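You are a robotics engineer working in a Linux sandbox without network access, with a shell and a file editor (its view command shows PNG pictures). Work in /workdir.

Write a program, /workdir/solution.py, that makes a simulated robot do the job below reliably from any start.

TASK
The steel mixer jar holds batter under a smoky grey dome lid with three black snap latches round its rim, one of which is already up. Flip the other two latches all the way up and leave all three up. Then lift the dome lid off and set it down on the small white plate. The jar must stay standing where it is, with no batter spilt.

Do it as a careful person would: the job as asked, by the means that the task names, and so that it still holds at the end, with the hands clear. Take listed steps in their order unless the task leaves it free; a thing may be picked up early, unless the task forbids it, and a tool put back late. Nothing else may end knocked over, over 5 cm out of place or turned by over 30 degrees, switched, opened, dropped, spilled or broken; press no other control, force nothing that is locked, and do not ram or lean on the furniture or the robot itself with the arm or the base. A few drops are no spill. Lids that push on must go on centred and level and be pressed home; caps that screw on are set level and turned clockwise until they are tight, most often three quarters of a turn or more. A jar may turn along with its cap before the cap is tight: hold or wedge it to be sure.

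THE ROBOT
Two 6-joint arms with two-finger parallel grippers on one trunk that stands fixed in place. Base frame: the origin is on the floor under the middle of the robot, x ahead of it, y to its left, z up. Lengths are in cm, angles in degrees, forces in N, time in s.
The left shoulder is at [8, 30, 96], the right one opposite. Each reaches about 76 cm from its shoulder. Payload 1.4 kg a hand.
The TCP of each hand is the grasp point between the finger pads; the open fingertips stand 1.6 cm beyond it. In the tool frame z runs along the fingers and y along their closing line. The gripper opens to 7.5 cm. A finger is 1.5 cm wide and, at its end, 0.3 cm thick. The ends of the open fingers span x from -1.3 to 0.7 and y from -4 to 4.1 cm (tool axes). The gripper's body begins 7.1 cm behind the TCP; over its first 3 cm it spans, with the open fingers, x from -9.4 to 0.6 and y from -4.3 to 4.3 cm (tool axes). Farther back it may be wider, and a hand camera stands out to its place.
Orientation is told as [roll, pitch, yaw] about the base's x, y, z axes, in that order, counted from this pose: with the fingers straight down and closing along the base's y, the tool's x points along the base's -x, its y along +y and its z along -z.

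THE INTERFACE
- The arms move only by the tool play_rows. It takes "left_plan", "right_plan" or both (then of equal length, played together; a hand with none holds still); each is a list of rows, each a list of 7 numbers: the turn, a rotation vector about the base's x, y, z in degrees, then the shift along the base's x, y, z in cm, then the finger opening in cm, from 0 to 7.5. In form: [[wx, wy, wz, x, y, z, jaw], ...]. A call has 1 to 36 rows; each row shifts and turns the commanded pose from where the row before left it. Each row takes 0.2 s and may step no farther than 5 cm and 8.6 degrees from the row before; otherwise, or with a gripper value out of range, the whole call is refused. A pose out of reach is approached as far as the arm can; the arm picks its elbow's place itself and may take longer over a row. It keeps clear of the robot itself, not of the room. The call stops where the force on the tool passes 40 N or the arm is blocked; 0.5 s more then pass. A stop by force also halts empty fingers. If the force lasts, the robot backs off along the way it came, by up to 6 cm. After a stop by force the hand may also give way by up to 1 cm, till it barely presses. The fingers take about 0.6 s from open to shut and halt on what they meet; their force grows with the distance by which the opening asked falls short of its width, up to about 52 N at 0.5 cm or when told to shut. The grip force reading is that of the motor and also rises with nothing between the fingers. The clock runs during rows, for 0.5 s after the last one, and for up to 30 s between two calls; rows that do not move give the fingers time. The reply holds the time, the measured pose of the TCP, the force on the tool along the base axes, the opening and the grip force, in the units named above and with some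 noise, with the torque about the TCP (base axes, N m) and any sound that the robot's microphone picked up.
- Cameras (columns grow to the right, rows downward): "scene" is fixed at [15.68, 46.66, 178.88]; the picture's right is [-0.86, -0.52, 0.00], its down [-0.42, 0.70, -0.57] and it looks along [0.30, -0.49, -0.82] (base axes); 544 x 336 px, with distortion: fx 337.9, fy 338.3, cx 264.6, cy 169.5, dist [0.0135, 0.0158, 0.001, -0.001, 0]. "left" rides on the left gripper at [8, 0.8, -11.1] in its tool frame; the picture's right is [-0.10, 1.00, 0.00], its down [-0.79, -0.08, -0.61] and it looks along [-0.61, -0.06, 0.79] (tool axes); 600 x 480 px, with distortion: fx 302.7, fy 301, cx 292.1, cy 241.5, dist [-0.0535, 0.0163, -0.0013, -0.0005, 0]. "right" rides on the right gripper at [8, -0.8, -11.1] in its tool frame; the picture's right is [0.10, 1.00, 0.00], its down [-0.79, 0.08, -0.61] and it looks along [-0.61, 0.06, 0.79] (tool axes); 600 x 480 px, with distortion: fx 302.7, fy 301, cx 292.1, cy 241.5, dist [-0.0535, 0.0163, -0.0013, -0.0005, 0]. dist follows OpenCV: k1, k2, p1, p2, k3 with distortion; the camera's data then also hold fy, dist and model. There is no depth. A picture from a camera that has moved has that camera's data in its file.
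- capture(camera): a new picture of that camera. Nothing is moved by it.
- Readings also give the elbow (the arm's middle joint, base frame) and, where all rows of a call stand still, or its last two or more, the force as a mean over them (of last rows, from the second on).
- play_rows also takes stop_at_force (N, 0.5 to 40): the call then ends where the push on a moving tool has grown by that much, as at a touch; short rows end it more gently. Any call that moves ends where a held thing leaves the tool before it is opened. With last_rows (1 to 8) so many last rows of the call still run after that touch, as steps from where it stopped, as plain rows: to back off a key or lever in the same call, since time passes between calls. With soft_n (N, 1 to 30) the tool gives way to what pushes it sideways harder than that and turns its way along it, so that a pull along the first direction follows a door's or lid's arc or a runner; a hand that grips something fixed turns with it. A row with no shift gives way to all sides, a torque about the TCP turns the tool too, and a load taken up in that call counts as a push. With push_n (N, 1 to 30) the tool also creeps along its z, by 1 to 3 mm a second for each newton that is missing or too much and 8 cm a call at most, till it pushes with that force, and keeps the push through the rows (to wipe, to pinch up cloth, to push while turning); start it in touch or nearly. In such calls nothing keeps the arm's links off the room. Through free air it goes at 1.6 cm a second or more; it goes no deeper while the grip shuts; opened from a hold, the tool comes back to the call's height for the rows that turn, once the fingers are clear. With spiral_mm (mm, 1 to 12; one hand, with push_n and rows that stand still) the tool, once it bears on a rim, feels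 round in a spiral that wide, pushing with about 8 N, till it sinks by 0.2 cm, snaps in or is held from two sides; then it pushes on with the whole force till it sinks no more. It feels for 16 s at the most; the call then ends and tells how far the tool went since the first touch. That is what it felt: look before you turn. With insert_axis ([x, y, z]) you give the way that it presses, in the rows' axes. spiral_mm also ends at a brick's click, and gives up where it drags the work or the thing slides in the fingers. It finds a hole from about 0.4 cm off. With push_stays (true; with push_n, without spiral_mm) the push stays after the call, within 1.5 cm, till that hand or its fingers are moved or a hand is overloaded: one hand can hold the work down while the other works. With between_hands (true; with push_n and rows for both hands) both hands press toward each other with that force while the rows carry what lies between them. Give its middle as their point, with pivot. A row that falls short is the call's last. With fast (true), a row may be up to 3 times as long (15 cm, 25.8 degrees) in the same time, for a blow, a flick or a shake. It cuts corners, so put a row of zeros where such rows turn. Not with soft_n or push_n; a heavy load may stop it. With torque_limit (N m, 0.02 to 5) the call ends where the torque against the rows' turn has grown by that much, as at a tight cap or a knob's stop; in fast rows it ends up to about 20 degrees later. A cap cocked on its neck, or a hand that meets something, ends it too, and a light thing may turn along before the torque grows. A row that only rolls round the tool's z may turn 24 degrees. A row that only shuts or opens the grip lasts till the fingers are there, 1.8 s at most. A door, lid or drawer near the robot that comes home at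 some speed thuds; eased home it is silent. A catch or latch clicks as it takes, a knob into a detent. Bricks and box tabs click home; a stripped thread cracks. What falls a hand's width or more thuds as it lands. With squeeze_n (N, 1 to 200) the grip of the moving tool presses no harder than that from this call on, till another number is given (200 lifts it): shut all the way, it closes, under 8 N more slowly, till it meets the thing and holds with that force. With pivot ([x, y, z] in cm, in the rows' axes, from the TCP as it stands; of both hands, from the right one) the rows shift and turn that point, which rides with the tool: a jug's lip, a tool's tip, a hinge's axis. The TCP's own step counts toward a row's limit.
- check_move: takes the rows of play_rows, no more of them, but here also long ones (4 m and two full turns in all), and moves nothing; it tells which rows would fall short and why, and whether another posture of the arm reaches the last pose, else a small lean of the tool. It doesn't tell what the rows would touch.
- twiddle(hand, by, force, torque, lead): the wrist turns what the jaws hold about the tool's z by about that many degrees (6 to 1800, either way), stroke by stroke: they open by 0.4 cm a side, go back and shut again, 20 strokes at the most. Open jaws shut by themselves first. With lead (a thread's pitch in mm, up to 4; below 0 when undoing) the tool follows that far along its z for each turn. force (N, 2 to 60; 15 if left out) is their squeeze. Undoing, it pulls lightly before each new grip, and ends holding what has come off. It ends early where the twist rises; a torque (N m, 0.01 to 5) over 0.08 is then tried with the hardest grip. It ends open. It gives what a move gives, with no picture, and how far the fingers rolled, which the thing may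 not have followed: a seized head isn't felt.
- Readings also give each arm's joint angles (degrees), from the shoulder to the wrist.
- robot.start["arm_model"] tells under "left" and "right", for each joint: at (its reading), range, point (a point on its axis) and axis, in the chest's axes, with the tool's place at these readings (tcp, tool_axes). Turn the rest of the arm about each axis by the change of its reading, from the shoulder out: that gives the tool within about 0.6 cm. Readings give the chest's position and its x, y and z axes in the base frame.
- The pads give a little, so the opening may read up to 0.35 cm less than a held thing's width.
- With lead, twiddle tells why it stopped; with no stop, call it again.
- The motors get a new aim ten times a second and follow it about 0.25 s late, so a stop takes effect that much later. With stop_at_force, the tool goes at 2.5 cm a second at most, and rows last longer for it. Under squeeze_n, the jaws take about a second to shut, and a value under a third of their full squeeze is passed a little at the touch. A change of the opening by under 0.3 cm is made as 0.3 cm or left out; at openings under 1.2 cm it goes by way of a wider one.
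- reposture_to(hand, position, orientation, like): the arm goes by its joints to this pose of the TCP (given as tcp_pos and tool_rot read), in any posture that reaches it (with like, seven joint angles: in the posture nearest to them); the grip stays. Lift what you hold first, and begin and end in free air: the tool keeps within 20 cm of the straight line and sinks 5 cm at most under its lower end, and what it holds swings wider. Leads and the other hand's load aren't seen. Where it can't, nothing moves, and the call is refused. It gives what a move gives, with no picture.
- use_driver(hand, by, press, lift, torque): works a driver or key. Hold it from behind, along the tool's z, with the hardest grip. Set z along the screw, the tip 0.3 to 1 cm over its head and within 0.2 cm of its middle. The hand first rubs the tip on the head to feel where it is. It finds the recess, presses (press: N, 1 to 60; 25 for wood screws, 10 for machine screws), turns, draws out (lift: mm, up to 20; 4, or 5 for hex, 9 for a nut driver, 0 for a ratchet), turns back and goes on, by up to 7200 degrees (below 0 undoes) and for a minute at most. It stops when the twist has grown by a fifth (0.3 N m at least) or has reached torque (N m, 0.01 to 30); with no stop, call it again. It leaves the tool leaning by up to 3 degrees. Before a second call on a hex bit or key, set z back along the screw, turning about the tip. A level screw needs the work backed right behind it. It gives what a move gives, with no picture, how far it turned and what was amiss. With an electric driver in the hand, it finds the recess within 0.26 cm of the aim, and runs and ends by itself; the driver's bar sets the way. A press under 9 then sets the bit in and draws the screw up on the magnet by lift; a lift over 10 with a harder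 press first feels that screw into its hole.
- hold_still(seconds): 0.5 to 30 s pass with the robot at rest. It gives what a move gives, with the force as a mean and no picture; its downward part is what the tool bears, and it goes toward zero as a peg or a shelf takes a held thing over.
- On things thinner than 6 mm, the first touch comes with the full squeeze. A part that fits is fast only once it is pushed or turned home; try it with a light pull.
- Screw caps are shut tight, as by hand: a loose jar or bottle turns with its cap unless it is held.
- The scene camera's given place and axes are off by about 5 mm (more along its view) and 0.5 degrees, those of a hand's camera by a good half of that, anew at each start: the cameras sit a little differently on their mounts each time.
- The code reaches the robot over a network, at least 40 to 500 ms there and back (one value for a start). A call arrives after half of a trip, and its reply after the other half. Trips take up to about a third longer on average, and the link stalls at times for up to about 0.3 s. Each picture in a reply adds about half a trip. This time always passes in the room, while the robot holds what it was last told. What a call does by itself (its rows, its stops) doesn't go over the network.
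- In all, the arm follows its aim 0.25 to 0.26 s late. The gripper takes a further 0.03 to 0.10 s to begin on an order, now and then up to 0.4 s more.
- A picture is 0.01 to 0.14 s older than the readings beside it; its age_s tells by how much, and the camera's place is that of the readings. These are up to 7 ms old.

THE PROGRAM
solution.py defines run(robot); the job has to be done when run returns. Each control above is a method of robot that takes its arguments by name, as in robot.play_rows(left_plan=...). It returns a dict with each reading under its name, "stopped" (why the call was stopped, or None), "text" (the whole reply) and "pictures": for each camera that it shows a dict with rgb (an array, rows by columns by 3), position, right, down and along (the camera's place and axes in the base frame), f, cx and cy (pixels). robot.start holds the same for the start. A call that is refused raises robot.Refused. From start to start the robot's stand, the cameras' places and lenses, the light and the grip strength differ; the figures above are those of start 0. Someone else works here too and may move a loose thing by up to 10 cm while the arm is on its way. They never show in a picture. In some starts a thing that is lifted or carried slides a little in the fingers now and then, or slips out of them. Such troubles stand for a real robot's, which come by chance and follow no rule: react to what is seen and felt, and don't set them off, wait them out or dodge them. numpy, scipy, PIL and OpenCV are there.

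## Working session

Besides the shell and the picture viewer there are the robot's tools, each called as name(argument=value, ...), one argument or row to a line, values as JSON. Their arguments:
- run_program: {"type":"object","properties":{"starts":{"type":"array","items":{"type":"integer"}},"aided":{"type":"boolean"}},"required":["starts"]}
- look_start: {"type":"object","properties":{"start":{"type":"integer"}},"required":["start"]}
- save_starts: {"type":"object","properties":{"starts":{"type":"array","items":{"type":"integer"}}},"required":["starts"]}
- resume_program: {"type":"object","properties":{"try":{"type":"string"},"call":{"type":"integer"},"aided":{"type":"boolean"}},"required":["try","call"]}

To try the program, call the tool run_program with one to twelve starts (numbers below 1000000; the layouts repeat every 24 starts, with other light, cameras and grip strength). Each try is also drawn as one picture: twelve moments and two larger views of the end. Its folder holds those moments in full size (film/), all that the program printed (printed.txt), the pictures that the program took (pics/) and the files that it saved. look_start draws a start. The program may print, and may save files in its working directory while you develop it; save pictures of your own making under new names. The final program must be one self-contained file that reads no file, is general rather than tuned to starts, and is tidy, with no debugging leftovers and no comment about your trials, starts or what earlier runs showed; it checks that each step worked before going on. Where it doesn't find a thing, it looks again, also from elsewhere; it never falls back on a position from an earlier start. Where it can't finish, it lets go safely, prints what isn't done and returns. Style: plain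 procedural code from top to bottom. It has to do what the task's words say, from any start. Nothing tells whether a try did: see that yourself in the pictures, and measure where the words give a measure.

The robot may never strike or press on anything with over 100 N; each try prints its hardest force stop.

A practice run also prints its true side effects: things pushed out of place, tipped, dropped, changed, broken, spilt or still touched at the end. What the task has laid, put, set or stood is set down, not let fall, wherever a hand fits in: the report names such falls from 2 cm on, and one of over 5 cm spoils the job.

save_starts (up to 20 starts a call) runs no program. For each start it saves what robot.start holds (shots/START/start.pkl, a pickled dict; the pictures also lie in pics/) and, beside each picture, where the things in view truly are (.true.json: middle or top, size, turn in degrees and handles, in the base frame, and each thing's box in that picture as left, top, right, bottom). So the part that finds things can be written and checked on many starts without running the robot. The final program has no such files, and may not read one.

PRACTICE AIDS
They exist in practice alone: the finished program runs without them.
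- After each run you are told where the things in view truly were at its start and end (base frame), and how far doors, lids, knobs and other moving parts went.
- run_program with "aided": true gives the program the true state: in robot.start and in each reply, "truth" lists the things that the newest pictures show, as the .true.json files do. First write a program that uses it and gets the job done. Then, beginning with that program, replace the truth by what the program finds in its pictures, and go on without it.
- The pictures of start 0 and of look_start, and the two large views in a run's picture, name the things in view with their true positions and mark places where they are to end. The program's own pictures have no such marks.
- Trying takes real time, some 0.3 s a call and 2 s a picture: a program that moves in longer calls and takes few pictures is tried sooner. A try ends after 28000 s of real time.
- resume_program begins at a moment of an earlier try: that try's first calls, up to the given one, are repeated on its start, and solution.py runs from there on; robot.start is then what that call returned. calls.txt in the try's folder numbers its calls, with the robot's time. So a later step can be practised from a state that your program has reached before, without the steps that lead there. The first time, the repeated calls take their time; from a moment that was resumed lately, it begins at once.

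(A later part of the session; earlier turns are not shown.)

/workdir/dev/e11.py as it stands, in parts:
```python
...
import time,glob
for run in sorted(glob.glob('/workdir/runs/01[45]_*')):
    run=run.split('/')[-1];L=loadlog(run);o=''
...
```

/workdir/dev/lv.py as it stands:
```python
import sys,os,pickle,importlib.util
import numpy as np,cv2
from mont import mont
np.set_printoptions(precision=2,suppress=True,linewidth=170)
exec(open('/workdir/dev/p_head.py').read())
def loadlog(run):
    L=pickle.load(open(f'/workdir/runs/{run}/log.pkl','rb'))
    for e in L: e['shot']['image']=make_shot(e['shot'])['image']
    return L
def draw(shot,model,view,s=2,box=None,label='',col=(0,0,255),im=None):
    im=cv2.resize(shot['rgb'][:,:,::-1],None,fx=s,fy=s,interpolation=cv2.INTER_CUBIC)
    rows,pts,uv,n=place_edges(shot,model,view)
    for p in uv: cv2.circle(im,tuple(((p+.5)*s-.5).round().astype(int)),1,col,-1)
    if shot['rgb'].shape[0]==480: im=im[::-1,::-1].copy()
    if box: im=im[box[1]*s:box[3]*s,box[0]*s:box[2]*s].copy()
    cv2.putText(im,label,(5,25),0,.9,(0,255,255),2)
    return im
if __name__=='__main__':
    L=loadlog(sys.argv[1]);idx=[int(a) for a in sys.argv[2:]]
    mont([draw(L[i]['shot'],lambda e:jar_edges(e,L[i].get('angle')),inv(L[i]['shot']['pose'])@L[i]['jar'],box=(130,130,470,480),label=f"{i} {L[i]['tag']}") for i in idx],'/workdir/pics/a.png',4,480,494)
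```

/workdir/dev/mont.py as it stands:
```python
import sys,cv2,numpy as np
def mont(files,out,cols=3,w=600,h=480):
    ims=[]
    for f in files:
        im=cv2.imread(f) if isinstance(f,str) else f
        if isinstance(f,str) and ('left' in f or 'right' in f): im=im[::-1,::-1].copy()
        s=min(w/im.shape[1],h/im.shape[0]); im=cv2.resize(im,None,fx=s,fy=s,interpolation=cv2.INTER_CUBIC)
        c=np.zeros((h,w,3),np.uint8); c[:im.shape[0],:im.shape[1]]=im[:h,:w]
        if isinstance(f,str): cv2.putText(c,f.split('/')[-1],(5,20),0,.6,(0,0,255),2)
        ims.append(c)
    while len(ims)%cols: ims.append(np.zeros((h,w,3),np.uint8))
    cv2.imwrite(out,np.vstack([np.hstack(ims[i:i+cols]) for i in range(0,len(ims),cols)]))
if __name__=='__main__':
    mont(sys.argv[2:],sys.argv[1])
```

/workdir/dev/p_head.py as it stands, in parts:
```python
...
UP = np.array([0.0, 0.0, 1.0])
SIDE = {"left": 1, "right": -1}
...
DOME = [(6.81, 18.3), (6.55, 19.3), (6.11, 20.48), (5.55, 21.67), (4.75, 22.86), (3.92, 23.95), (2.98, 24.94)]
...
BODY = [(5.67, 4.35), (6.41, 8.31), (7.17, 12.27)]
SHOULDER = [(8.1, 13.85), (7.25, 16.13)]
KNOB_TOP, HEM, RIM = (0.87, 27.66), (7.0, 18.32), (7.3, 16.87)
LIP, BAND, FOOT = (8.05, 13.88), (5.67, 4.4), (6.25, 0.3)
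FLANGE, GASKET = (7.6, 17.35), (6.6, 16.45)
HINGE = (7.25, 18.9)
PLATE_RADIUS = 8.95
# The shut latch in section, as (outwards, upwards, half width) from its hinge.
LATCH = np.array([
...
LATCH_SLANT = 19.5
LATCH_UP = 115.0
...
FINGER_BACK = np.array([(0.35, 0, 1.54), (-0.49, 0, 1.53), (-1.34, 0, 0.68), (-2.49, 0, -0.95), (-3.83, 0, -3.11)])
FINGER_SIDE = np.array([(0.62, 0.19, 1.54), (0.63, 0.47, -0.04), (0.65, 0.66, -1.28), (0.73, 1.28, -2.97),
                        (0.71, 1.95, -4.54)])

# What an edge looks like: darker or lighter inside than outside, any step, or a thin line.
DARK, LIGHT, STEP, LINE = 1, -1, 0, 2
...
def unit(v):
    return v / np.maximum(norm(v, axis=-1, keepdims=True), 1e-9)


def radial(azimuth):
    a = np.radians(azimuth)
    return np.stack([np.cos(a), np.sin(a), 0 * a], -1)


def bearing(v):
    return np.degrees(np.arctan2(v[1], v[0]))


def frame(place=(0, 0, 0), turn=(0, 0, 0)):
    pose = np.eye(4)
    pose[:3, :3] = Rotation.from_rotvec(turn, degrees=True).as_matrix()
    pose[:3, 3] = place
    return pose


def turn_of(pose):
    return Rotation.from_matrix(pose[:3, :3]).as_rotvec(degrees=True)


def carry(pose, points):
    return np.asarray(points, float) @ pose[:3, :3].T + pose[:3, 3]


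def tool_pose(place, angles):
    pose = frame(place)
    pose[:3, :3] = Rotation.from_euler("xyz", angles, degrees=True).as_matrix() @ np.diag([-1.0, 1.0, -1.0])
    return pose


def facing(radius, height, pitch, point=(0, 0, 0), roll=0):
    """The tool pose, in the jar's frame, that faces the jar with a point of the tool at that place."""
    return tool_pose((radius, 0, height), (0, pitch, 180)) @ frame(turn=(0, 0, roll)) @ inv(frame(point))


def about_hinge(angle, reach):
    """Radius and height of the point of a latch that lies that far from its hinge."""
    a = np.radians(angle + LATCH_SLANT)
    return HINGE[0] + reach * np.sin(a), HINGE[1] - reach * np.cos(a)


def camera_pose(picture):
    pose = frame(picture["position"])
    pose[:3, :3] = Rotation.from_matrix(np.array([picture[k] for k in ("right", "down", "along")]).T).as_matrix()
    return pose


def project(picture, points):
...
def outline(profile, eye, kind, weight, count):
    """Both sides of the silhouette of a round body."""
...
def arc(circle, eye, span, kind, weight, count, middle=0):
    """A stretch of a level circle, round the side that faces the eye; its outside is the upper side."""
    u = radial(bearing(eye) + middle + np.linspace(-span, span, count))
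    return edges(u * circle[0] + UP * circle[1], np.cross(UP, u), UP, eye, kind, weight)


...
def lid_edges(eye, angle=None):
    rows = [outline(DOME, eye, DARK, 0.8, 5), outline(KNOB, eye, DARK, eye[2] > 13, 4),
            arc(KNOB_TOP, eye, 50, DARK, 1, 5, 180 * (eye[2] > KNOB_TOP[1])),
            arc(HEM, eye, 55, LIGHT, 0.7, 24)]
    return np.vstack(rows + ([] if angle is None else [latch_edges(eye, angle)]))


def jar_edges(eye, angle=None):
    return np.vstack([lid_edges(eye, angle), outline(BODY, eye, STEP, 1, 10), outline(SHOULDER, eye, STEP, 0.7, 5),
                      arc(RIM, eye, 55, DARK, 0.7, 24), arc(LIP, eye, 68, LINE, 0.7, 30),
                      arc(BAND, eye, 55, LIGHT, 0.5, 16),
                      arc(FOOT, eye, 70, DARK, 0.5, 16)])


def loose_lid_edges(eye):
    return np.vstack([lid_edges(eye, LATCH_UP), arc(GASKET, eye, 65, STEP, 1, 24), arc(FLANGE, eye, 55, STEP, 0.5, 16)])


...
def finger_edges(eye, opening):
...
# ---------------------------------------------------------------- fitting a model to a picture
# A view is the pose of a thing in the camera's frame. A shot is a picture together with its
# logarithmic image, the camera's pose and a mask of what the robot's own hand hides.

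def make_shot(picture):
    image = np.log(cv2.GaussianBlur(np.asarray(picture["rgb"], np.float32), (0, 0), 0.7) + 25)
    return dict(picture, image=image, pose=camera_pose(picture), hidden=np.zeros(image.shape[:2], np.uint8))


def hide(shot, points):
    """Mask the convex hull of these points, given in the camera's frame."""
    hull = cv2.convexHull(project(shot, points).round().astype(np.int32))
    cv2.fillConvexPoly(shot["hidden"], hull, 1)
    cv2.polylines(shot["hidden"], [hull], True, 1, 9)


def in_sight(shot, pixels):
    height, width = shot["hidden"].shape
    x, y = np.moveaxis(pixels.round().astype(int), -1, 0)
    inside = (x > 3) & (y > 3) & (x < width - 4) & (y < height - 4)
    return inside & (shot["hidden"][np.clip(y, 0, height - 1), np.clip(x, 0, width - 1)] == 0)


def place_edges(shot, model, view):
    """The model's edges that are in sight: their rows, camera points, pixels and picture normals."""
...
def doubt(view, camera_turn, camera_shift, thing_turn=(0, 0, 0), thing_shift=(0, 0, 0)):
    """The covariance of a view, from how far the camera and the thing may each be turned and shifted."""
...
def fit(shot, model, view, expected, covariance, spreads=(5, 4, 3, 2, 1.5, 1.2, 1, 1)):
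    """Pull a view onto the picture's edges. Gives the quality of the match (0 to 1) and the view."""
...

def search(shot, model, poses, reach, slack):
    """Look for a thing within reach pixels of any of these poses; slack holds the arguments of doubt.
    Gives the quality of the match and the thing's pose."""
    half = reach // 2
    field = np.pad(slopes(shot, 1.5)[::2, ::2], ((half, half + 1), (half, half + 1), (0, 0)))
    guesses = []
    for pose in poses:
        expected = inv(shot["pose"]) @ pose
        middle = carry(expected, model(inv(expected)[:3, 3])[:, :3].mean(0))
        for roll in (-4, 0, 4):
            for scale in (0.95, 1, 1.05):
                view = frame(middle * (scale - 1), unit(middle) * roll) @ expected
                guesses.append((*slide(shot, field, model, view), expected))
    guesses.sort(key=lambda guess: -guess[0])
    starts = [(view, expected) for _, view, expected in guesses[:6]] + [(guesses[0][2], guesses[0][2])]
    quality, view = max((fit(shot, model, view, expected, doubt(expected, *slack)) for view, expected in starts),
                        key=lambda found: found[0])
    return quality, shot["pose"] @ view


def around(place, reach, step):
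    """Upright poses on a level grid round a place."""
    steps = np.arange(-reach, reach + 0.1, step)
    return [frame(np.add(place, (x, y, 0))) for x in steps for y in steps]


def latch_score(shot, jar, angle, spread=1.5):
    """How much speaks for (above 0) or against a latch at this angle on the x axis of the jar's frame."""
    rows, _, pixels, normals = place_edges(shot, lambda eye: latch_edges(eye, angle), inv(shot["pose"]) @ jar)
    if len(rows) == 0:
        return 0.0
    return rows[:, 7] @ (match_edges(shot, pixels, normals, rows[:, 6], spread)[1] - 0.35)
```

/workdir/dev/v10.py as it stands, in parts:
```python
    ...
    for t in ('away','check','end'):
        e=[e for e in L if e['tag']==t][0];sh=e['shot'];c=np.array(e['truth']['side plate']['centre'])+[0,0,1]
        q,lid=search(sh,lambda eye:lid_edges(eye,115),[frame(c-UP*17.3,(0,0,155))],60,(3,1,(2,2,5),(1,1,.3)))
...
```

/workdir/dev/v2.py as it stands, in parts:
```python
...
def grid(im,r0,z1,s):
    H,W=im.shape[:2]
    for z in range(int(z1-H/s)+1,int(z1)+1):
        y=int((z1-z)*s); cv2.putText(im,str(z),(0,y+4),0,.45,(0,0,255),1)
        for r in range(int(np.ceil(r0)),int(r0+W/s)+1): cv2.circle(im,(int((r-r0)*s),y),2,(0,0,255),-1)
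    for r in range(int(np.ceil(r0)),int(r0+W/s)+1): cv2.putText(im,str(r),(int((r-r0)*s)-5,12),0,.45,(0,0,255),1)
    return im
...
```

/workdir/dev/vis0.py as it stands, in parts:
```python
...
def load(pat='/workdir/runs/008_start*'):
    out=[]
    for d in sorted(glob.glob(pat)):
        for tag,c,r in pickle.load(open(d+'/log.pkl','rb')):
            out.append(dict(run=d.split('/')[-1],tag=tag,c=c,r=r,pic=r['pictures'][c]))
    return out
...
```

```bash
cd /workdir/dev; cat > e12.py <<'E'
from lv import *
import glob,collections
rng=np.random.default_rng(0);G=collections.defaultdict(list);B=collections.defaultdict(list);P=collections.defaultdict(list)
def mask(sh,lid):
    u=radial(np.arange(0,360,15));hide(sh,carry(inv(sh['pose'])@lid,np.vstack([u*r+UP*z for r,z in (GASKET,FLANGE,DOME[3],KNOB_TOP)])))
def white(sh,p):
    u=radial(np.arange(0,360,15));v=inv(sh['pose'])@p;o=[]
    for pts in (np.vstack([u*r-UP for r in (1.5,3,4.5)]),u*13-2*UP):
        px=project(sh,carry(v,pts));px=px[in_sight(sh,px)].round().astype(int);o.append(sh['rgb'][px[:,1],px[:,0]].astype(float))
    if min(map(len,o))<5: return -1,-1
    m=np.percentile(o[0],20,axis=0);return round(m.mean()/np.median(o[1]),2),round(1-m.min()/m.max(),2)
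for run in sorted(glob.glob('/workdir/runs/01[45]_*')):
    run=run.split('/')[-1];L=loadlog(run)
    for e in L:
        t=e['tag'];sh=e['shot']
        if t[:3] in('pre','at','tur','rol','low','arc','off','g5','g2.','g1','g0','shu'):
            m=lambda eye:jar_edges(eye,e['angle']);k=t[:3] if t[0]!='g' else 'g'
            G[k].append(search(sh,m,[e['exp']],30,(3,1,(0,0,2),(1,1,.3)))[0])
            if rng.random()<.4:
                q,p=search(sh,m,[frame(radial(rng.uniform(0,360))*rng.uniform(4,10))@e['exp']],30,(3,1,(0,0,2),(1,1,.3)))
                if norm(carry(p,(7,0,18))-carry(e['jar'],(7,0,18)))>1: B[k].append(q)
    c=np.array(L[0]['truth']['side plate']['centre'])+UP;o=''
    for e in (L[0],L[1],L[2]):
        sh=e['shot'];sc=e['tag']=='scene'
        q,p=search(sh,plate_edges,around((55,0,92),36,6) if sc else around((52,np.sign(sh['pose'][1,3])*20,92),20,4),20 if sc else 50,(.6,.6,(0,0,0),(5,5,.5)) if sc else (3,1,(0,0,0),(5,5,1)))
        o+=f" |{q:.2f} n{len(place_edges(sh,plate_edges,inv(sh['pose'])@p)[0])} {(p[:3,3]-c).round().astype(int)} {white(sh,p)}"
    pl=None
    for t in ('h8','h4','h2'):
        e=[e for e in L if e['tag']==t][0];sh=e['shot'];mask(sh,e['jar'])
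        if pl is None: pl=search(sh,plate_edges,around(c,4,4),50,(3,1,(0,0,0),(5,5,1)))[1]
        else: o+=f" |{t} "+' '.join(f"{search(sh,plate_edges,[frame(d)@pl],10,(.7,.2,(0,0,0),(.2,.2,.2)))[0]:.2f}" for d in ((0,0,0),(4,-2,0),(-4,2,0),(2,4,0)))
    print(run[9:],o.replace('np.float64',''))
for k in G: print(k,np.percentile(G[k],(0,5,50)).round(2),np.percentile(B[k] or [0],(50,90,100)).round(2))
E
python e12.py
```

```text
0  |0.58 n70 [1 2 0] ((1.24), (0.02)) |0.30 n72 [ 30 -36   6] ((1.34), (0.01)) |0.30 n72 [ 41 -30  -1] ((1.25), (0.05)) |h4 0.55 0.31 0.26 0.12 |h2 0.55 0.26 0.22 0.12
1  |0.57 n72 [-1  0 -1] ((1.14), (0.09)) |0.46 n55 [ 29 -66  -3] ((0.69), (0.18)) |0.63 n72 [ 0 -1 -1] ((1.15), (0.06)) |h4 0.43 0.24 0.18 0.19 |h2 0.53 0.32 0.30 0.16
12  |0.56 n72 [ 0  1 -1] ((1.17), (0.03)) |0.53 n51 [ 31 -66  -1] ((0.67), (0.19)) |0.67 n72 [-1  0  0] ((1.16), (0.04)) |h4 0.48 0.21 0.16 0.12 |h2 0.47 0.14 0.11 0.09
13  |0.53 n72 [ 0 -1  0] ((1.18), (0.03)) |0.49 n46 [ 28 -69  -3] ((0.69), (0.3)) |0.64 n72 [ 0 -1  0] ((1.18), (0.02)) |h4 0.42 0.09 0.12 0.10 |h2 0.45 0.25 0.09 0.09
14  |0.54 n72 [0 0 0] ((1.19), (0.05)) |0.42 n37 [ 16 -24  -4] ((0.43), (0.09)) |0.62 n72 [0 1 0] ((1.16), (0.04)) |h4 0.44 0.12 0.13 0.11 |h2 0.49 0.19 0.08 0.09
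15  |0.56 n72 [1 1 1] ((1.18), (0.01)) |0.49 n34 [ 19 -21  -3] ((0.34), (0.19)) |0.46 n61 [0 2 0] ((0.24), (0.03)) |h4 0.42 0.11 0.09 0.10 |h2 0.46 0.23 0.07 0.10
16  |0.53 n72 [1 1 0] ((1.17), (0.08)) |0.50 n36 [ 16 -22  -4] ((0.07), (0.4)) |0.47 n72 [1 0 0] ((0.15), (0.05)) |h4 0.41 0.09 0.13 0.10 |h2 0.43 0.28 0.10 0.11
17  |0.55 n72 [0 0 0] ((1.16), (0.06)) |0.38 n47 [ 18 -23  -5] ((0.16), (0.24)) |0.63 n72 [0 0 1] ((1.16), (0.07)) |h4 0.41 0.13 0.14 0.12 |h2 0.44 0.24 0.09 0.12
18  |0.53 n72 [1 1 1] ((1.14), (0.03)) |0.29 n49 [ 14 -25  -4] ((0.56), (0.06)) |0.63 n72 [ 0  0 -1] ((1.16), (0.03)) |h4 0.44 0.09 0.08 0.08 |h2 0.48 0.28 0.16 0.15
19  |0.57 n72 [ 0 -1 -1] ((1.18), (0.05)) |0.34 n51 [ 17 -24  -7] ((0.3), (0.14)) |0.67 n72 [-1  0  0] ((1.16), (0.02)) |h4 0.47 0.26 0.21 0.16 |h2 0.51 0.14 0.11 0.12
20  |0.54 n72 [1 0 1] ((1.15), (0.06)) |0.26 n72 [ 30 -36   6] ((1.24), (0.07)) |0.54 n72 [ 1 -1  1] ((0.14), (0.01)) |h4 0.42 0.10 0.07 0.08 |h2 0.42 0.18 0.16 0.11
21  |0.55 n72 [1 1 1] ((1.2), (0.02)) |0.32 n48 [ 14 -25  -4] ((0.45), (0.15)) |0.45 n72 [27 -8  1] ((0.98), (0.31)) |h4 0.43 0.13 0.13 0.11 |h2 0.47 0.27 0.13 0.10
pre [0.38 0.4  0.47] [0.15 0.23 0.35]
at [0.36 0.4  0.45] [0.15 0.23 0.31]
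tur [0.33 0.38 0.45] [0.17 0.24 0.31]
rol [0.37 0.39 0.44] [0.18 0.26 0.28]
low [0.38 0.39 0.44] [0.17 0.23 0.25]
arc [0.36 0.4  0.48] [0.18 0.24 0.27]
off [0.41 0.42 0.48] [0.19 0.27 0.32]
g [0.44 0.47 0.5 ] [0.16 0.25 0.36]
shu [0.45 0.45 0.49] [0.17 0.26 0.29]
```

```bash
cd /workdir/dev; python - <<'E'
s=open('p_head.py').read()
s=s.replace('''def make_shot(picture):
    image = np.log(cv2.GaussianBlur(np.asarray(picture["rgb"], np.float32), (0, 0), 0.7) + 25)
    return dict(picture, image=image, pose=camera_pose(picture), hidden=np.zeros(image.shape[:2], np.uint8))
''','''def make_shot(picture, slack):
    image = np.log(cv2.GaussianBlur(np.asarray(picture["rgb"], np.float32), (0, 0), 0.7) + 25)
    return dict(picture, image=image, pose=camera_pose(picture), slack=slack,
                hidden=np.zeros(image.shape[:2], np.uint8))
''')
s=s.replace('''# A view is the pose of a thing in the camera's frame. A shot is a picture together with its
# logarithmic image, the camera's pose and a mask of what the robot's own hand hides.''','''# A view is the pose of a thing in the camera's frame. A shot is a picture together with its
# logarithmic image, the camera's pose, its slack (how far that pose may be turned and shifted)
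# and a mask of what the robot's own hand hides.''')
s=s.replace('''def search(shot, model, poses, reach, slack):
    """Look for a thing within reach pixels of any of these poses; slack holds the arguments of doubt.
    Gives the quality of the match and the thing's pose."""''','''def search(shot, model, poses, reach, turn, shift):
    """Look for a thing within reach pixels of any of these poses, from which it may be turned and
    shifted by about that much. Gives the quality of the match and the thing's pose."""''')
s=s.replace('''    quality, view = max((fit(shot, model, view, expected, doubt(expected, *slack)) for view, expected in starts),
                        key=lambda found: found[0])
''','''    fits = [fit(shot, model, view, expected, doubt(expected, *shot["slack"], turn, shift)) for view, expected in starts]
    quality, view = max(fits, key=lambda found: found[0])
''')
i=s.index('def around(');j=s.index('def latch_score')
s=s[:i]+'''def around(pose, reach, step):
    """The pose, shifted to every point of a level grid."""
    steps = np.arange(-reach, reach + 0.1, step)
    return [frame((x, y, 0)) @ pose for x in steps for y in steps]


'''+s[j:]
s=s.replace("def latch_score(shot, jar, angle, spread=1.5):","def latch_score(shot, jar, angle, spread):")
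s=s.replace('''def carry(pose, points):''','''def tilt_of(pose):
    return np.degrees(np.arccos(np.clip(pose[2, 2], -1, 1)))


def upright(pose):
    """The pose stood level, with the lid staying where it is."""
    middle = UP * HINGE[1]
    return frame(carry(pose, middle) - middle, UP * bearing(pose[:2, 0]))


def carry(pose, points):''')
s=s.replace('''PLATE_RADIUS = 8.95
''','''LUGS = (7.6, 18.85)
JAR_TOP = 17.2
# The plate's frame has its origin in the middle of the rim. A lid that lies on it sinks in a little.
PLATE_RADIUS, PLATE_HEIGHT, PLATE_DEPTH = 9.0, 2.0, 0.85
COUNTER, BOARD = 90.0, 0.8
''')
s=s.replace('''# What an edge looks like''','''# Points of the tool: where it pinches a latch, where it takes the lid's lugs, and its tip.
PINCH, GRASP, TIP = (-0.1, 0, 1.0), (0, 0, 1.0), (-0.15, 0, 1.5)

# What an edge looks like''')
i=s.index('def jar_edges(');j=s.index('def loose_lid_edges')
s=s[:i]+'''def body_edges(eye):
    return np.vstack([outline(BODY, eye, STEP, 1, 10), outline(SHOULDER, eye, STEP, 0.7, 5),
                      arc(RIM, eye, 55, DARK, 0.7, 24), arc(LIP, eye, 68, LINE, 0.7, 30),
                      arc(BAND, eye, 55, LIGHT, 0.5, 16), arc(FOOT, eye, 70, DARK, 0.5, 16)])


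def jar_edges(eye, angle=None):
    return np.vstack([lid_edges(eye, angle), body_edges(eye)])


'''+s[j:]
s=s.replace("def loose_lid_edges","def lifted_lid_edges")
open('p_head.py','w').write(s)
s=open('lv.py').read()
s=s.replace("e['shot']['image']=make_shot(e['shot'])['image']","e['shot']['image']=make_shot(e['shot'],0)['image'];e['shot'].setdefault('slack',(3,1) if len(e['shot']['rgb'])==480 else (.6,.6))")
open('lv.py','w').write(s)
E
cat > p_move.py <<'E'


# ---------------------------------------------------------------- the hands
# A hand is a dict: its name, the pose and opening last read, the opening last asked for, and where
# its camera is said to sit and really sits. A step that goes wrong raises RuntimeError.

def read(hand, reply):
    name = hand["name"]
    hand["pose"] = tool_pose(reply[name + "_tcp_pos"], reply[name + "_tool_rot"])
    hand["width"] = reply[name + "_grip_width"]


def changes(hand, path):
    """The turn and shift from each pose to the next. They count from the pose that was read, so the
    arm's sag is made up for."""
    return [np.r_[turn_of(goal @ inv(at)), goal[:3, 3] - at[:3, 3]] for at, goal in zip([hand["pose"], *path], path)]


def move(robot, hand, *path, jaw=None, step=4.0, rest=1):
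    """Take the tool through these poses, by at most step cm a row, and let it come to rest."""
    if jaw is not None:
        hand["jaw"] = jaw
    rows = []
    for change in changes(hand, path):
        count = int(max(norm(change[:3]) / min(8.0, 4 * step), norm(change[3:]) / step)) + 1
        rows += [[*(change / count).tolist(), hand["jaw"]]] * count
    rows += [[0.0] * 6 + [hand["jaw"]]] * rest
    for first in range(0, len(rows), 36):
        reply = robot.play_rows(**{hand["name"] + "_plan": rows[first:first + 36]})
        read(hand, reply)
        if reply["stopped"]:
            raise RuntimeError(f"the {hand['name']} hand was stopped ({reply['stopped']})")


def reachable(robot, hand, *path):
    rows = [[*change.tolist(), hand["jaw"]] for change in changes(hand, path)]
    return "fall short" not in robot.check_move(**{hand["name"] + "_plan": rows})["text"]


def miss(hand, goal):
    return norm(goal[:3, 3] - hand["pose"][:3, 3])


def home(hand):
    side = SIDE[hand["name"]]
    return tool_pose((32, 33 * side, COUNTER + 20), (0, -30, -20 * side))


def scene_shot(robot):
    return make_shot(robot.capture(camera="scene")["pictures"]["scene"], (0.6, 0.6))


def hand_shot(robot, hand):
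    """A picture from the hand's camera, with the camera's true place on the hand and the fingers masked."""
    shot = make_shot(robot.capture(camera=hand["name"])["pictures"][hand["name"]], (3, 1))
    hand["pose"] = shot["pose"] @ inv(hand["mount_told"])
    shot["pose"] = hand["pose"] @ hand["mount"]
    finger = np.vstack([FINGER_BACK, FINGER_SIDE, (0.7, 0, -5.2), (0.7, 2.6, -5.2), (-5.5, 0, -5.2)])
    for side in (1, -1):
        hide(shot, carry(inv(hand["mount"]), (finger + [0, hand["width"] / 2, 0]) * [1, side, 1]))
    hide(shot, carry(inv(hand["mount"]), [(x, y, z) for x in (-9, 0.7) for y in (-4.6, 4.6) for z in (-5.8, -10.5)]))
    return shot


def get_ready(robot, hand):
    """Raise the hand over the counter and find where its camera sits from the outline of its fingers."""
    raised = hand["pose"].copy()
    raised[0, 3], raised[2, 3] = min(raised[0, 3], 28), max(raised[2, 3], COUNTER + 13)
    move(robot, hand, raised, home(hand), jaw=7.5, rest=2)
    shot = make_shot(robot.capture(camera=hand["name"])["pictures"][hand["name"]], (0.3, 0.25))
    hand["mount_told"] = inv(hand["pose"]) @ shot["pose"]
    told = inv(hand["mount_told"])
    fits = [fit(shot, lambda eye: finger_edges(eye, hand["width"]), frame((x, y, 0)) @ told, told,
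                doubt(told, *shot["slack"])) for x in (-0.3, 0, 0.3) for y in (-0.3, 0, 0.3)]
    quality, view = max(fits, key=lambda found: found[0])
    hand["mount"] = inv(view if quality > 0.4 else told)


def withdraw(robot, hand):
    """Let go, back out along the fingers and go home."""
    if miss(hand, home(hand)) < 3:
        return
    for _ in range(3):
        try:
            if 0.5 < hand["width"] < 3:
                move(robot, hand, jaw=4.5, rest=2)
            move(robot, hand, frame(UP) @ hand["pose"] @ frame(-6 * UP), step=1.5)
            move(robot, hand, home(hand), jaw=7.5)
            return
        except (RuntimeError, robot.Refused) as trouble:
            print("While withdrawing:", trouble)
E
cat > p_task.py <<'E'


# ---------------------------------------------------------------- finding things

def look_about(robot, hands):
    """Shots of the counter, taken as they are needed: the scene camera's, then the hands' from several places."""
    yield scene_shot(robot)
    for hand in hands.values():
        yield hand_shot(robot, hand)
    for height, pitch, yaw in ((30, -55, -45), (24, -35, -50), (24, -35, 5)):
        for hand in hands.values():
            side = SIDE[hand["name"]]
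            move(robot, hand, tool_pose((30, 30 * side, COUNTER + height), (0, pitch, yaw * side)))
            shot = hand_shot(robot, hand)
            move(robot, hand, home(hand))
            yield shot


def search_counter(shot, model, height):
    """Look for an upright thing anywhere on the part of the counter that the hands can reach."""
    far_off = shot["slack"][0] < 1
    places = [frame((x, y, height)) for x in np.arange(35, 76, 8 if far_off else 5)
              for y in np.arange(-44, 45, 8 if far_off else 4)]
    return search(shot, model, places, 24 if far_off else 50, (0, 0, 0), (6, 6, 0.7))


def find_latches(shot, lid):
    """How well three latches round the lid match, and for each its frame and whether it is up."""
    frames = [lid @ frame(turn=UP * azimuth) for azimuth in range(0, 360, 3)]
    scores = np.array([[latch_score(shot, each, angle, 1.5) for angle in (0, LATCH_UP)] for each in frames])
    totals = scores.max(1).reshape(3, -1).sum(0)
    return totals.max(), [(frames[i], scores[i, 1] > scores[i, 0]) for i in range(totals.argmax(), 120, 40)]


def find_lid(robot, hands):
    """The lid's three latches, wherever it lies the right way up: on the jar, or else on the counter."""
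    for shot in look_about(robot, hands):
        for model, height in ((jar_edges, BOARD), (lid_edges, BOARD), (lid_edges, 0.5 - GASKET[1])):
            quality, lid = search_counter(shot, model, COUNTER + height)
            if quality > 0.3:
                score, latches = find_latches(shot, lid)
                if score > 10:
                    return [(upright(latch), is_up) for latch, is_up in latches]
    raise RuntimeError("the lid is nowhere to be seen")


def colours(shot, pose, points):
    pixels = project(shot, carry(inv(shot["pose"]) @ pose, points))
    x, y = pixels[in_sight(shot, pixels)].round().astype(int).T
    return np.asarray(shot["rgb"], float)[y, x]


def is_white(shot, plate):
    """Whether the plate's well is plain, colourless and no darker than the counter round it."""
    u = radial(np.arange(0, 360, 15))
    well = colours(shot, plate, np.vstack([u * radius - UP for radius in (1.5, 3, 4.5)]))
    counter = colours(shot, plate, u * (PLATE_RADIUS + 4) - UP * PLATE_HEIGHT)
    if len(well) < 20 or len(counter) < 5:
        return False
    colour = np.percentile(well, 20, axis=0)
    return colour.mean() > 0.9 * np.median(counter) and colour.min() > 0.78 * colour.max()


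def find_plate(robot, hands):
    for shot in look_about(robot, hands):
        quality, plate = search_counter(shot, plate_edges, COUNTER + PLATE_HEIGHT)
        if quality > 0.42 and is_white(shot, plate):
            return np.array([*plate[:2, 3], COUNTER + PLATE_HEIGHT])
    raise RuntimeError("the plate is nowhere to be seen")


def follow(robot, hand, model, pose, angle=None):
    """Look again at the jar or the lid from close by."""
    play = (0, 0, 2) if model is jar_edges else (2, 2, 2)
    quality, pose = search(hand_shot(robot, hand), lambda eye: model(eye, angle), [pose], 30, play, (1, 1, 0.3))
    if quality < 0.28:
        raise RuntimeError("the lid is no longer where it was")
    return pose


def front_view(latch):
    """Where a hand stands to look at a latch: level with it on the jar, somewhat higher on the counter."""
    return latch @ (facing(19, 22, -60) if latch[2, 3] > COUNTER - 8 else facing(17, 25, -52))


def inspect(robot, hand, latch):
    """Look at a latch from the front. Gives the model that fits the lid as it lies, the latch's frame
    and its angle."""
    move(robot, hand, front_view(latch), jaw=7.5)
    shot, model = hand_shot(robot, hand), jar_edges
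    quality, pose = search(shot, model, [latch], 70, (0, 0, 0), (1, 1, 0.3))
    loose_quality, loose = search(shot, lid_edges, [latch], 70, (4, 4, 0), (1, 1, 1))
    if latch[2, 3] < COUNTER - 8 or quality < 0.35 and loose_quality > quality + 0.1:
        model, quality, pose = lid_edges, loose_quality, loose
    score, turn, angle = max((latch_score(shot, pose @ frame(turn=UP * turn), angle, 2.5), turn, angle)
                             for turn in range(-16, 17, 2) for angle in range(0, 116, 5))
    if quality < 0.3 or score < 3:
        raise RuntimeError("a latch is not where it was seen")
    pose = search(shot, lambda eye: model(eye, angle), [pose @ frame(turn=UP * turn)], 6, (0, 0, 2), (1, 1, 0.3))[1]
    return model, pose, angle


# ---------------------------------------------------------------- the latches

def unsnap(robot, hand, jar):
    """Pinch the shut latch by its sides and turn it about its hinge until it is off the jar's rim."""
    radius, height = about_hinge(0, 3.65)
    move(robot, hand, jar @ facing(radius + 5, height, -85, PINCH), jaw=3.6)
    for gap in (2.5, 1, 0):
        jar = follow(robot, hand, jar_edges, jar, 0)
        move(robot, hand, jar @ facing(radius + gap, height, -85, PINCH), step=1)
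    jar = line_up(robot, hand, jar_edges, jar, 0, facing(radius, height, -85, PINCH))
    move(robot, hand, jaw=0, rest=2)
    if not 1.2 < hand["width"] < 2.0:
        raise RuntimeError("the fingers missed a latch")
    hinge = frame((HINGE[0], 0, HINGE[1]))
    grip = inv(jar @ hinge) @ hand["pose"]
    for angle in (10, 20, 30):
        move(robot, hand, *[jar @ hinge @ frame(turn=(0, -part, 0)) @ grip for part in (angle - 5, angle)])
        jar = follow(robot, hand, jar_edges, jar)
    move(robot, hand, jaw=3.6)
    move(robot, hand, frame(4 * jar[:3, 0]) @ hand["pose"])
    return jar


def line_up(robot, hand, model, pose, angle, grip):
    """Creep up on a grip, given in the lid's frame, until the camera agrees."""
    for _ in range(4):
        pose = follow(robot, hand, model, pose, angle)
        if miss(hand, pose @ grip) < 0.22:
            return pose
        move(robot, hand, pose @ grip)
    pose = follow(robot, hand, model, pose, angle)
    if miss(hand, pose @ grip) > 0.6:
        raise RuntimeError(f"the {hand['name']} hand does not get to its grip")
    return pose


def push_up(robot, hand, jar, end):
    """Bring the shut fingertips under the loose latch and sweep them round its hinge to that angle."""
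    def tip_at(radius, height):
        return jar @ facing(radius, height, -90, TIP, 90 * SIDE[hand["name"]])

    move(robot, hand, tip_at(14, 14.5))
    jar = follow(robot, hand, jar_edges, jar)
    move(robot, hand, tip_at(11.5, 14.5), jaw=0)
    jar = follow(robot, hand, jar_edges, jar)
    move(robot, hand, tip_at(9.5, 14.5), step=1)
    for angles in (range(20, 51, 5), range(55, 86, 5), range(90, 106, 5), (110, end + 4), (end + 4,)):
        move(robot, hand, *[tip_at(*about_hinge(angle, 3.7)) for angle in angles])
        jar = follow(robot, hand, jar_edges, jar)
        tip = carry(inv(jar) @ hand["pose"], TIP)
        if bearing((HINGE[1] - tip[2], tip[0] - HINGE[0])) - LATCH_SLANT > end:
            break
    move(robot, hand, tip_at(14, 20))
    return jar


def raise_latch(robot, hand, latch):
    model, latch, angle = inspect(robot, hand, latch)
    for end in (111, 114, 117):
        if angle >= 110:
            break
        if latch[2, 3] < COUNTER - 8:
            raise RuntimeError("a latch has fallen while the lid is off the jar")
        if angle <= 10:
            latch = unsnap(robot, hand, latch)
        model, latch, angle = inspect(robot, hand, push_up(robot, hand, latch, end))
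    if angle < 110:
        raise RuntimeError("a latch does not go all the way up")
    move(robot, hand, home(hand))


def raise_latches(robot, hands):
    """Each latch is seen to by the hand on its side. One that no hand can get in front of has to be up."""
    for latch, is_up in sorted(find_lid(robot, hands), key=lambda each: each[0][1, 0]):
        hand = hands["left" if latch[1, 0] > 0 else "right"]
        if latch[0, 0] < 0.3 and reachable(robot, hand, front_view(latch)):
            raise_latch(robot, hand, latch)
        elif not is_up:
            raise RuntimeError("a latch that is down is out of reach")


# ---------------------------------------------------------------- the lid
# The lid is held by the two hinge lugs of a raised latch, since its knob is a stopper that pulls out.
# "held" is the lid's pose in the tool's frame.

def take_lid(robot, hand, latch):
    model, lid, angle = inspect(robot, hand, latch)
    if angle < 100:
        raise_latch(robot, hand, lid)
        model, lid, angle = inspect(robot, hand, lid)
    for pitch in range(-55, -74, -3):
        grip = facing(*LUGS, pitch, GRASP)
        if reachable(robot, hand, lid @ grip, frame(3.5 * UP) @ lid @ grip):
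            break
    else:
        raise RuntimeError("the lid is out of reach")
    move(robot, hand, lid @ grip @ frame(-5 * UP), jaw=4.2, step=2)
    for gap in (2.5, 1, 0):
        lid = follow(robot, hand, model, lid, angle)
        move(robot, hand, lid @ grip @ frame(-gap * UP), step=1)
    lid = line_up(robot, hand, model, lid, angle, grip)
    move(robot, hand, jaw=0, rest=2)
    if not 1.8 < hand["width"] < 2.4:
        raise RuntimeError("the fingers missed the lid's lugs")
    lid = follow(robot, hand, model, lid, angle)
    return inv(hand["pose"]) @ lid


def check_hold(robot, hand, held):
    """See how the lid lies in the fingers now. Gives that, and the shot with the lid masked."""
    shot = hand_shot(robot, hand)
    lugs = frame((LUGS[0], 0, LUGS[1]))
    for droops, reach, turn, shift in (((0,), 8, 2, 0.3), (range(-30, 11, 5), 40, 5, 1)):
        poses = [hand["pose"] @ held @ lugs @ frame(turn=(0, droop, 0)) @ inv(lugs) for droop in droops]
        quality, lid = search(dict(shot, slack=(0.2, 0.1)), lifted_lid_edges, poses, reach, [turn] * 3, [shift] * 3)
        if quality > 0.45:
            break
    if hand["width"] < 0.5 or quality < 0.33:
        raise RuntimeError("the lid has slipped from the fingers")
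    u = radial(np.arange(0, 360, 15))
    hide(shot, carry(inv(shot["pose"]) @ lid, np.vstack([u * r + UP * z for r, z in (GASKET, FLANGE, *DOME)])))
    return inv(hand["pose"]) @ lid, shot


def lift(robot, hand, held):
    """Ease the lid out of its seal and raise it until it is seen to be clear of the jar's rim."""
    jar, start = hand["pose"] @ held, hand["pose"][2, 3]
    gasket = radial(np.arange(0, 360, 30)) * GASKET[0] + UP * GASKET[1]
    for _ in range(9):
        move(robot, hand, frame(UP) @ hand["pose"], step=0.5)
        if hand["pose"][2, 3] < start + 2.3:
            continue
        held, shot = check_hold(robot, hand, held)
        if jar[2, 3] < COUNTER - 8:
            return held
        quality, below = search(shot, body_edges, [jar], 30, (1, 1, 0), (0.3, 0.3, 0.3))
        if quality > 0.25 and carry(inv(below) @ hand["pose"] @ held, gasket)[:, 2].min() > JAR_TOP + 1.2:
            return held
    raise RuntimeError("the lid does not come clear of the jar")


def over(plate, gap, back=0):
    """The lid's pose that far above its seat on the plate, and that far back towards the hand."""
    return plate @ frame((back, 0, gap - PLATE_DEPTH - GASKET[1]))


def face_plate(robot, hand, held, plate):
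    """The plate's frame, turned to a side from which the hand can both look at it and reach down to it."""
    for heading in (155, 170, 140, 185, 125):
        turned = plate @ frame(turn=UP * (heading * SIDE[hand["name"]] - bearing(plate[:2, 0])))
        if reachable(robot, hand, *[over(turned, gap, back) @ inv(held) for gap, back in ((10, 4), (7, 0), (0, 0))]):
            return turned
    raise RuntimeError("the plate is out of reach")


def sight_plate(robot, hand, held, plate):
    """Find the plate afresh, with the lid in the hand: from near where it was, then from other places."""
    for gap, back, nod, pan in ((10, 4, 0, 0), (14, 6, -15, 0), (14, 4, -15, 20), (14, 4, -15, -20)):
        stand = over(plate, gap, back) @ inv(held)
        look = frame(stand[:3, 3], plate[:3, :3] @ (0, nod, pan)) @ frame(-stand[:3, 3]) @ stand
        move(robot, hand, look, step=2)
        held, shot = check_hold(robot, hand, held)
        quality, found = search(shot, plate_edges, around(plate, 12, 3), 50, (0, 0, 0), (4, 4, 1))
        if quality > 0.36 and is_white(shot, found):
            return held, face_plate(robot, hand, held, found)
    raise RuntimeError("the plate is no longer to be seen")


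def hover(robot, hand, held, plate):
    """Bring the lid level and centred over the plate, then close above it. Gives None if the plate has gone."""
    for _ in range(4):
        move(robot, hand, over(plate, 7) @ inv(held), step=2)
        held, shot = check_hold(robot, hand, held)
        quality, plate = search(shot, plate_edges, [plate], 30, (0, 0, 0), (1, 1, 0.5))
        if quality < 0.36:
            return None
        offset = inv(plate) @ hand["pose"] @ held
        if norm(carry(offset, UP * GASKET[1])[:2]) < 0.3 and tilt_of(offset) < 1.5:
            break
    gap = carry(offset, UP * GASKET[1])[2] + PLATE_DEPTH
    start = hand["pose"][2, 3]
    move(robot, hand, frame((3 - gap) * UP) @ hand["pose"], step=1)
    shot = check_hold(robot, hand, held)[1]
    if search(dict(shot, slack=(0.7, 0.2)), plate_edges, [plate], 10, (0, 0, 0), (0.2, 0.2, 0.2))[0] < 0.33:
        return None
    return gap - start + hand["pose"][2, 3]


def touch_down(robot, hand, farthest):
    """Lower the hand in short steps until it stops sinking or its wrist gives. Tells whether it did."""
    floor = hand["pose"][2, 3] - farthest
    while hand["pose"][2, 3] > floor:
        before = hand["pose"]
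        move(robot, hand, frame(-0.6 * UP) @ before, step=0.4)
        if before[2, 3] - hand["pose"][2, 3] < 0.3 or norm(turn_of(hand["pose"] @ inv(before))) > 0.8:
            return True
    return False


def set_down(robot, hand, held, place):
    """Carry the lifted lid across and lower it onto the plate. Gives the plate's frame."""
    plate = face_plate(robot, hand, held, frame(place))
    across = over(plate, 10, 4) @ inv(held)
    across[2, 3] = max(across[2, 3], hand["pose"][2, 3])
    risen = frame(UP * (across[2, 3] - hand["pose"][2, 3])) @ hand["pose"]
    move(robot, hand, risen, across, step=2)
    for _ in range(4):
        held, plate = sight_plate(robot, hand, held, plate)
        gap = hover(robot, hand, held, plate)
        if gap is not None:
            move(robot, hand, frame((0.9 - gap) * UP) @ hand["pose"], step=0.7)
            touch_down(robot, hand, 2)
            return plate
    raise RuntimeError("the plate does not stay in sight")


def check_result(robot, hand, lid, plate):
    """With the hand drawn back, see that the lid lies on the plate with its three latches up."""
    move(robot, hand, lid @ facing(15, 25, -52), jaw=7.5)
    shot = hand_shot(robot, hand)
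    quality, lid = search(shot, lambda eye: lid_edges(eye, LATCH_UP), [lid], 50, (2, 2, 3), (1, 1, 0.3))
    u = radial(np.arange(0, 360, 15))
    latches = find_latches(shot, lid)[1]
    hide(shot, carry(inv(shot["pose"]) @ lid, np.vstack([u * r + UP * z for r, z in (FLANGE, *DOME)])))
    plate_quality, plate = search(shot, plate_edges, [lid @ inv(over(np.eye(4), 0))], 16, (2, 2, 0), (1, 1, 0.2))
    offset = inv(plate) @ lid
    move(robot, hand, home(hand))
    if min(quality, plate_quality) < 0.33 or norm(carry(offset, UP * GASKET[1])[:2]) > 2.5 or tilt_of(offset) > 12:
        raise RuntimeError("the lid is not seen to lie on the plate")
    if not all(is_up for _, is_up in latches):
        raise RuntimeError("a latch is no longer up")


def move_lid(robot, hands):
    place = find_plate(robot, hands)
    latches = find_lid(robot, hands)
    hand = hands["left" if place[1] > 0 else "right"]
    shoulder = np.array([8, 30 * SIDE[hand["name"]], 96])
    latch = max((latch for latch, _ in latches), key=lambda each: each[:3, 0] @ unit(shoulder - each[:3, 3]))
    held = take_lid(robot, hand, latch)
    try:
        held = lift(robot, hand, held)
        plate = set_down(robot, hand, held, place)
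    except (RuntimeError, robot.Refused):
        if hand["width"] > 0.5:
            touch_down(robot, hand, 25)
        raise
    lid = hand["pose"] @ held
    move(robot, hand, jaw=4.5, rest=2)
    move(robot, hand, frame(UP) @ hand["pose"] @ frame(-6 * UP), step=1)
    check_result(robot, hand, lid, plate)


# ---------------------------------------------------------------- the job

def run(robot):
    hands = {name: {"name": name, "jaw": 7.5} for name in SIDE}
    for hand in hands.values():
        read(hand, robot.start)
        get_ready(robot, hand)
    steps = ((raise_latches, "the latches are not all up and the lid is still on the jar"),
             (move_lid, "the lid is not on the plate with its latches up"))
    for step, undone in steps:
        for _ in range(4):
            try:
                step(robot, hands)
                break
            except (RuntimeError, robot.Refused) as trouble:
                print("Setback:", trouble)
                for hand in hands.values():
                    withdraw(robot, hand)
        else:
            print("Not done:", undone)
            return
    print("Done: the three latches are up and the lid lies on the plate.")
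E
cat > devtail.py <<'E'


# ======== dev only
import pickle,sys,time
np.set_printoptions(precision=2,suppress=True,linewidth=170)
LOG=[];DBG=open('dbg.txt','w');TR={};SHOTS={}
def dbg(*a): print(*a,file=DBG,flush=True)
class Proxy:
    def __init__(s,r): s.r=r;s.start=r.start;s.Refused=r.Refused;s.n=0;s.note(r.start)
    def note(s,r):
        t=r.get('truth') or []
        if isinstance(t,dict): t=t.get('things',t)
        for x in t: TR[x['name']]=x
    def __getattr__(s,k):
        f=getattr(s.r,k)
        def g(**kw):
            r=f(**kw);s.n+=1;s.note(r)
            if k=='play_rows':
                h='left' if 'left_plan' in kw else 'right'
                dbg(f'  #{s.n}',who(),h[0],r['time'],len(kw[h+'_plan']),r[h+'_tcp_pos'],r[h+'_tool_rot'],'F',r[h+'_ft_force'],'w',r[h+'_grip_width'],r['stopped'] or '',[l for l in r['text'].split('\n') if 'heard' in l or 'short' in l] or '')
            elif k=='capture': dbg(f'  #{s.n} capture',kw['camera'],tr())
            else: dbg(f'  #{s.n}',k,r['text'][:150])
            return r
        return g
def who():
    f=sys._getframe(2);o=[]
    while f and f.f_code.co_name not in('run','_run') and len(o)<2:
        if f.f_code.co_name not in('move','g','<lambda>','<genexpr>','<listcomp>'): o.append(f.f_code.co_name)
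        f=f.f_back
    return '<'.join(o)
def tr():
    o=''
    for n in ['right lid clamp','back lid clamp','front lid clamp','mixer jar','dome lid','side plate']:
        x=TR.get(n)
        if x: o+=f"|{n[:3]} "+(str(x['now']) if 'now' in x else f"{x['centre']} {x.get('yaw')} {x.get('tilt')}")
    return o
_search=search
def search(shot,model,poses,*a):
    q,p=_search(shot,model,poses,*a);k=id(shot['rgb'])
    if k not in SHOTS: SHOTS[k]=shot['rgb']
    view=inv(shot['pose'])@p
    LOG.append(dict(tag=who(),shot={k:(v.copy() if k=='hidden' else v) for k,v in shot.items() if k!='image'},truth=dict(TR),jar=p,exp=poses[0],q=q,px=place_edges(shot,model,view)[2]))
    dbg(f'[{len(LOG)-1}]',who(),model.__name__,'q',round(q,2),'at',p[:3,3] if model is plate_edges else carry(p,UP*18.9),'az',round(bearing(p[:2,0])),'tilt',round(tilt_of(p),1))
    return q,p
def _wrap(name,show):
    f=globals()[name]
    def g(*a,**k):
        r=f(*a,**k);dbg('=>',name,show(r));return r
    globals()[name]=g
_wrap('find_latches',lambda r:(round(r[0],1),[(round(bearing(l[:2,0])),bool(u)) for l,u in r[1]]))
_wrap('inspect',lambda r:(r[0].__name__,r[2]));_wrap('is_white',bool);_wrap('touch_down',bool);_wrap('hover',str)
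_wrap('check_hold',lambda r:(carry(inv(r[0]),GRASP),turn_of(r[0])))
_run=run
def run(robot):
    try: _run(Proxy(robot))
    finally:
        for e in LOG: e['shot']['hidden']=np.packbits(e['shot']['hidden'],axis=1)
        pickle.dump(LOG,open('log.pkl','wb'))
E
cat > mk.sh <<'E'
#!/bin/sh
# mk.sh [final]
cd /workdir/dev
if [ "$1" = final ]; then cat p_head.py p_move.py p_task.py > ../solution.py; else cat p_head.py p_move.py p_task.py devtail.py $1 > ../solution.py; fi
python -m py_compile ../solution.py && wc -l ../solution.py
E
chmod +x mk.sh; ./mk.sh
cat > lw.py <<'E'
import sys,pickle,numpy as np,cv2
from mont import mont
np.set_printoptions(precision=2,suppress=True,linewidth=170)
exec(open('/workdir/dev/p_head.py').read()+open('/workdir/dev/p_move.py').read()+open('/workdir/dev/p_task.py').read())
def loadlog(run):
    L=pickle.load(open(f'/workdir/runs/{run}/log.pkl','rb'))
    for e in L: s=e['shot'];s['hidden']=np.unpackbits(s['hidden'],axis=1)[:,:s['rgb'].shape[1]]
    return L
def full(e): return dict(e['shot'],image=make_shot(e['shot'],0)['image'])
def show(e,label='',s=2,px=None):
    im=cv2.resize(e['shot']['rgb'][:,:,::-1],None,fx=s,fy=s,interpolation=cv2.INTER_CUBIC)
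    for p in (e['px'] if px is None else px): cv2.circle(im,tuple(((p+.5)*s-.5).round().astype(int)),2,(0,0,255),-1)
    if e['shot']['rgb'].shape[0]==480: im=im[::-1,::-1][200:].copy()
    cv2.putText(im,f"{label} {e['tag']} {e['q']:.2f}",(5,35),0,1.2,(0,255,255),3)
    return im
if __name__=='__main__':
    L=loadlog(sys.argv[1]);mont([show(L[int(i)],i) for i in sys.argv[2:]],'/workdir/pics/a.png',3 if len(sys.argv)>4 else 2,600,380)
E
```

```text
886 ../solution.py
```

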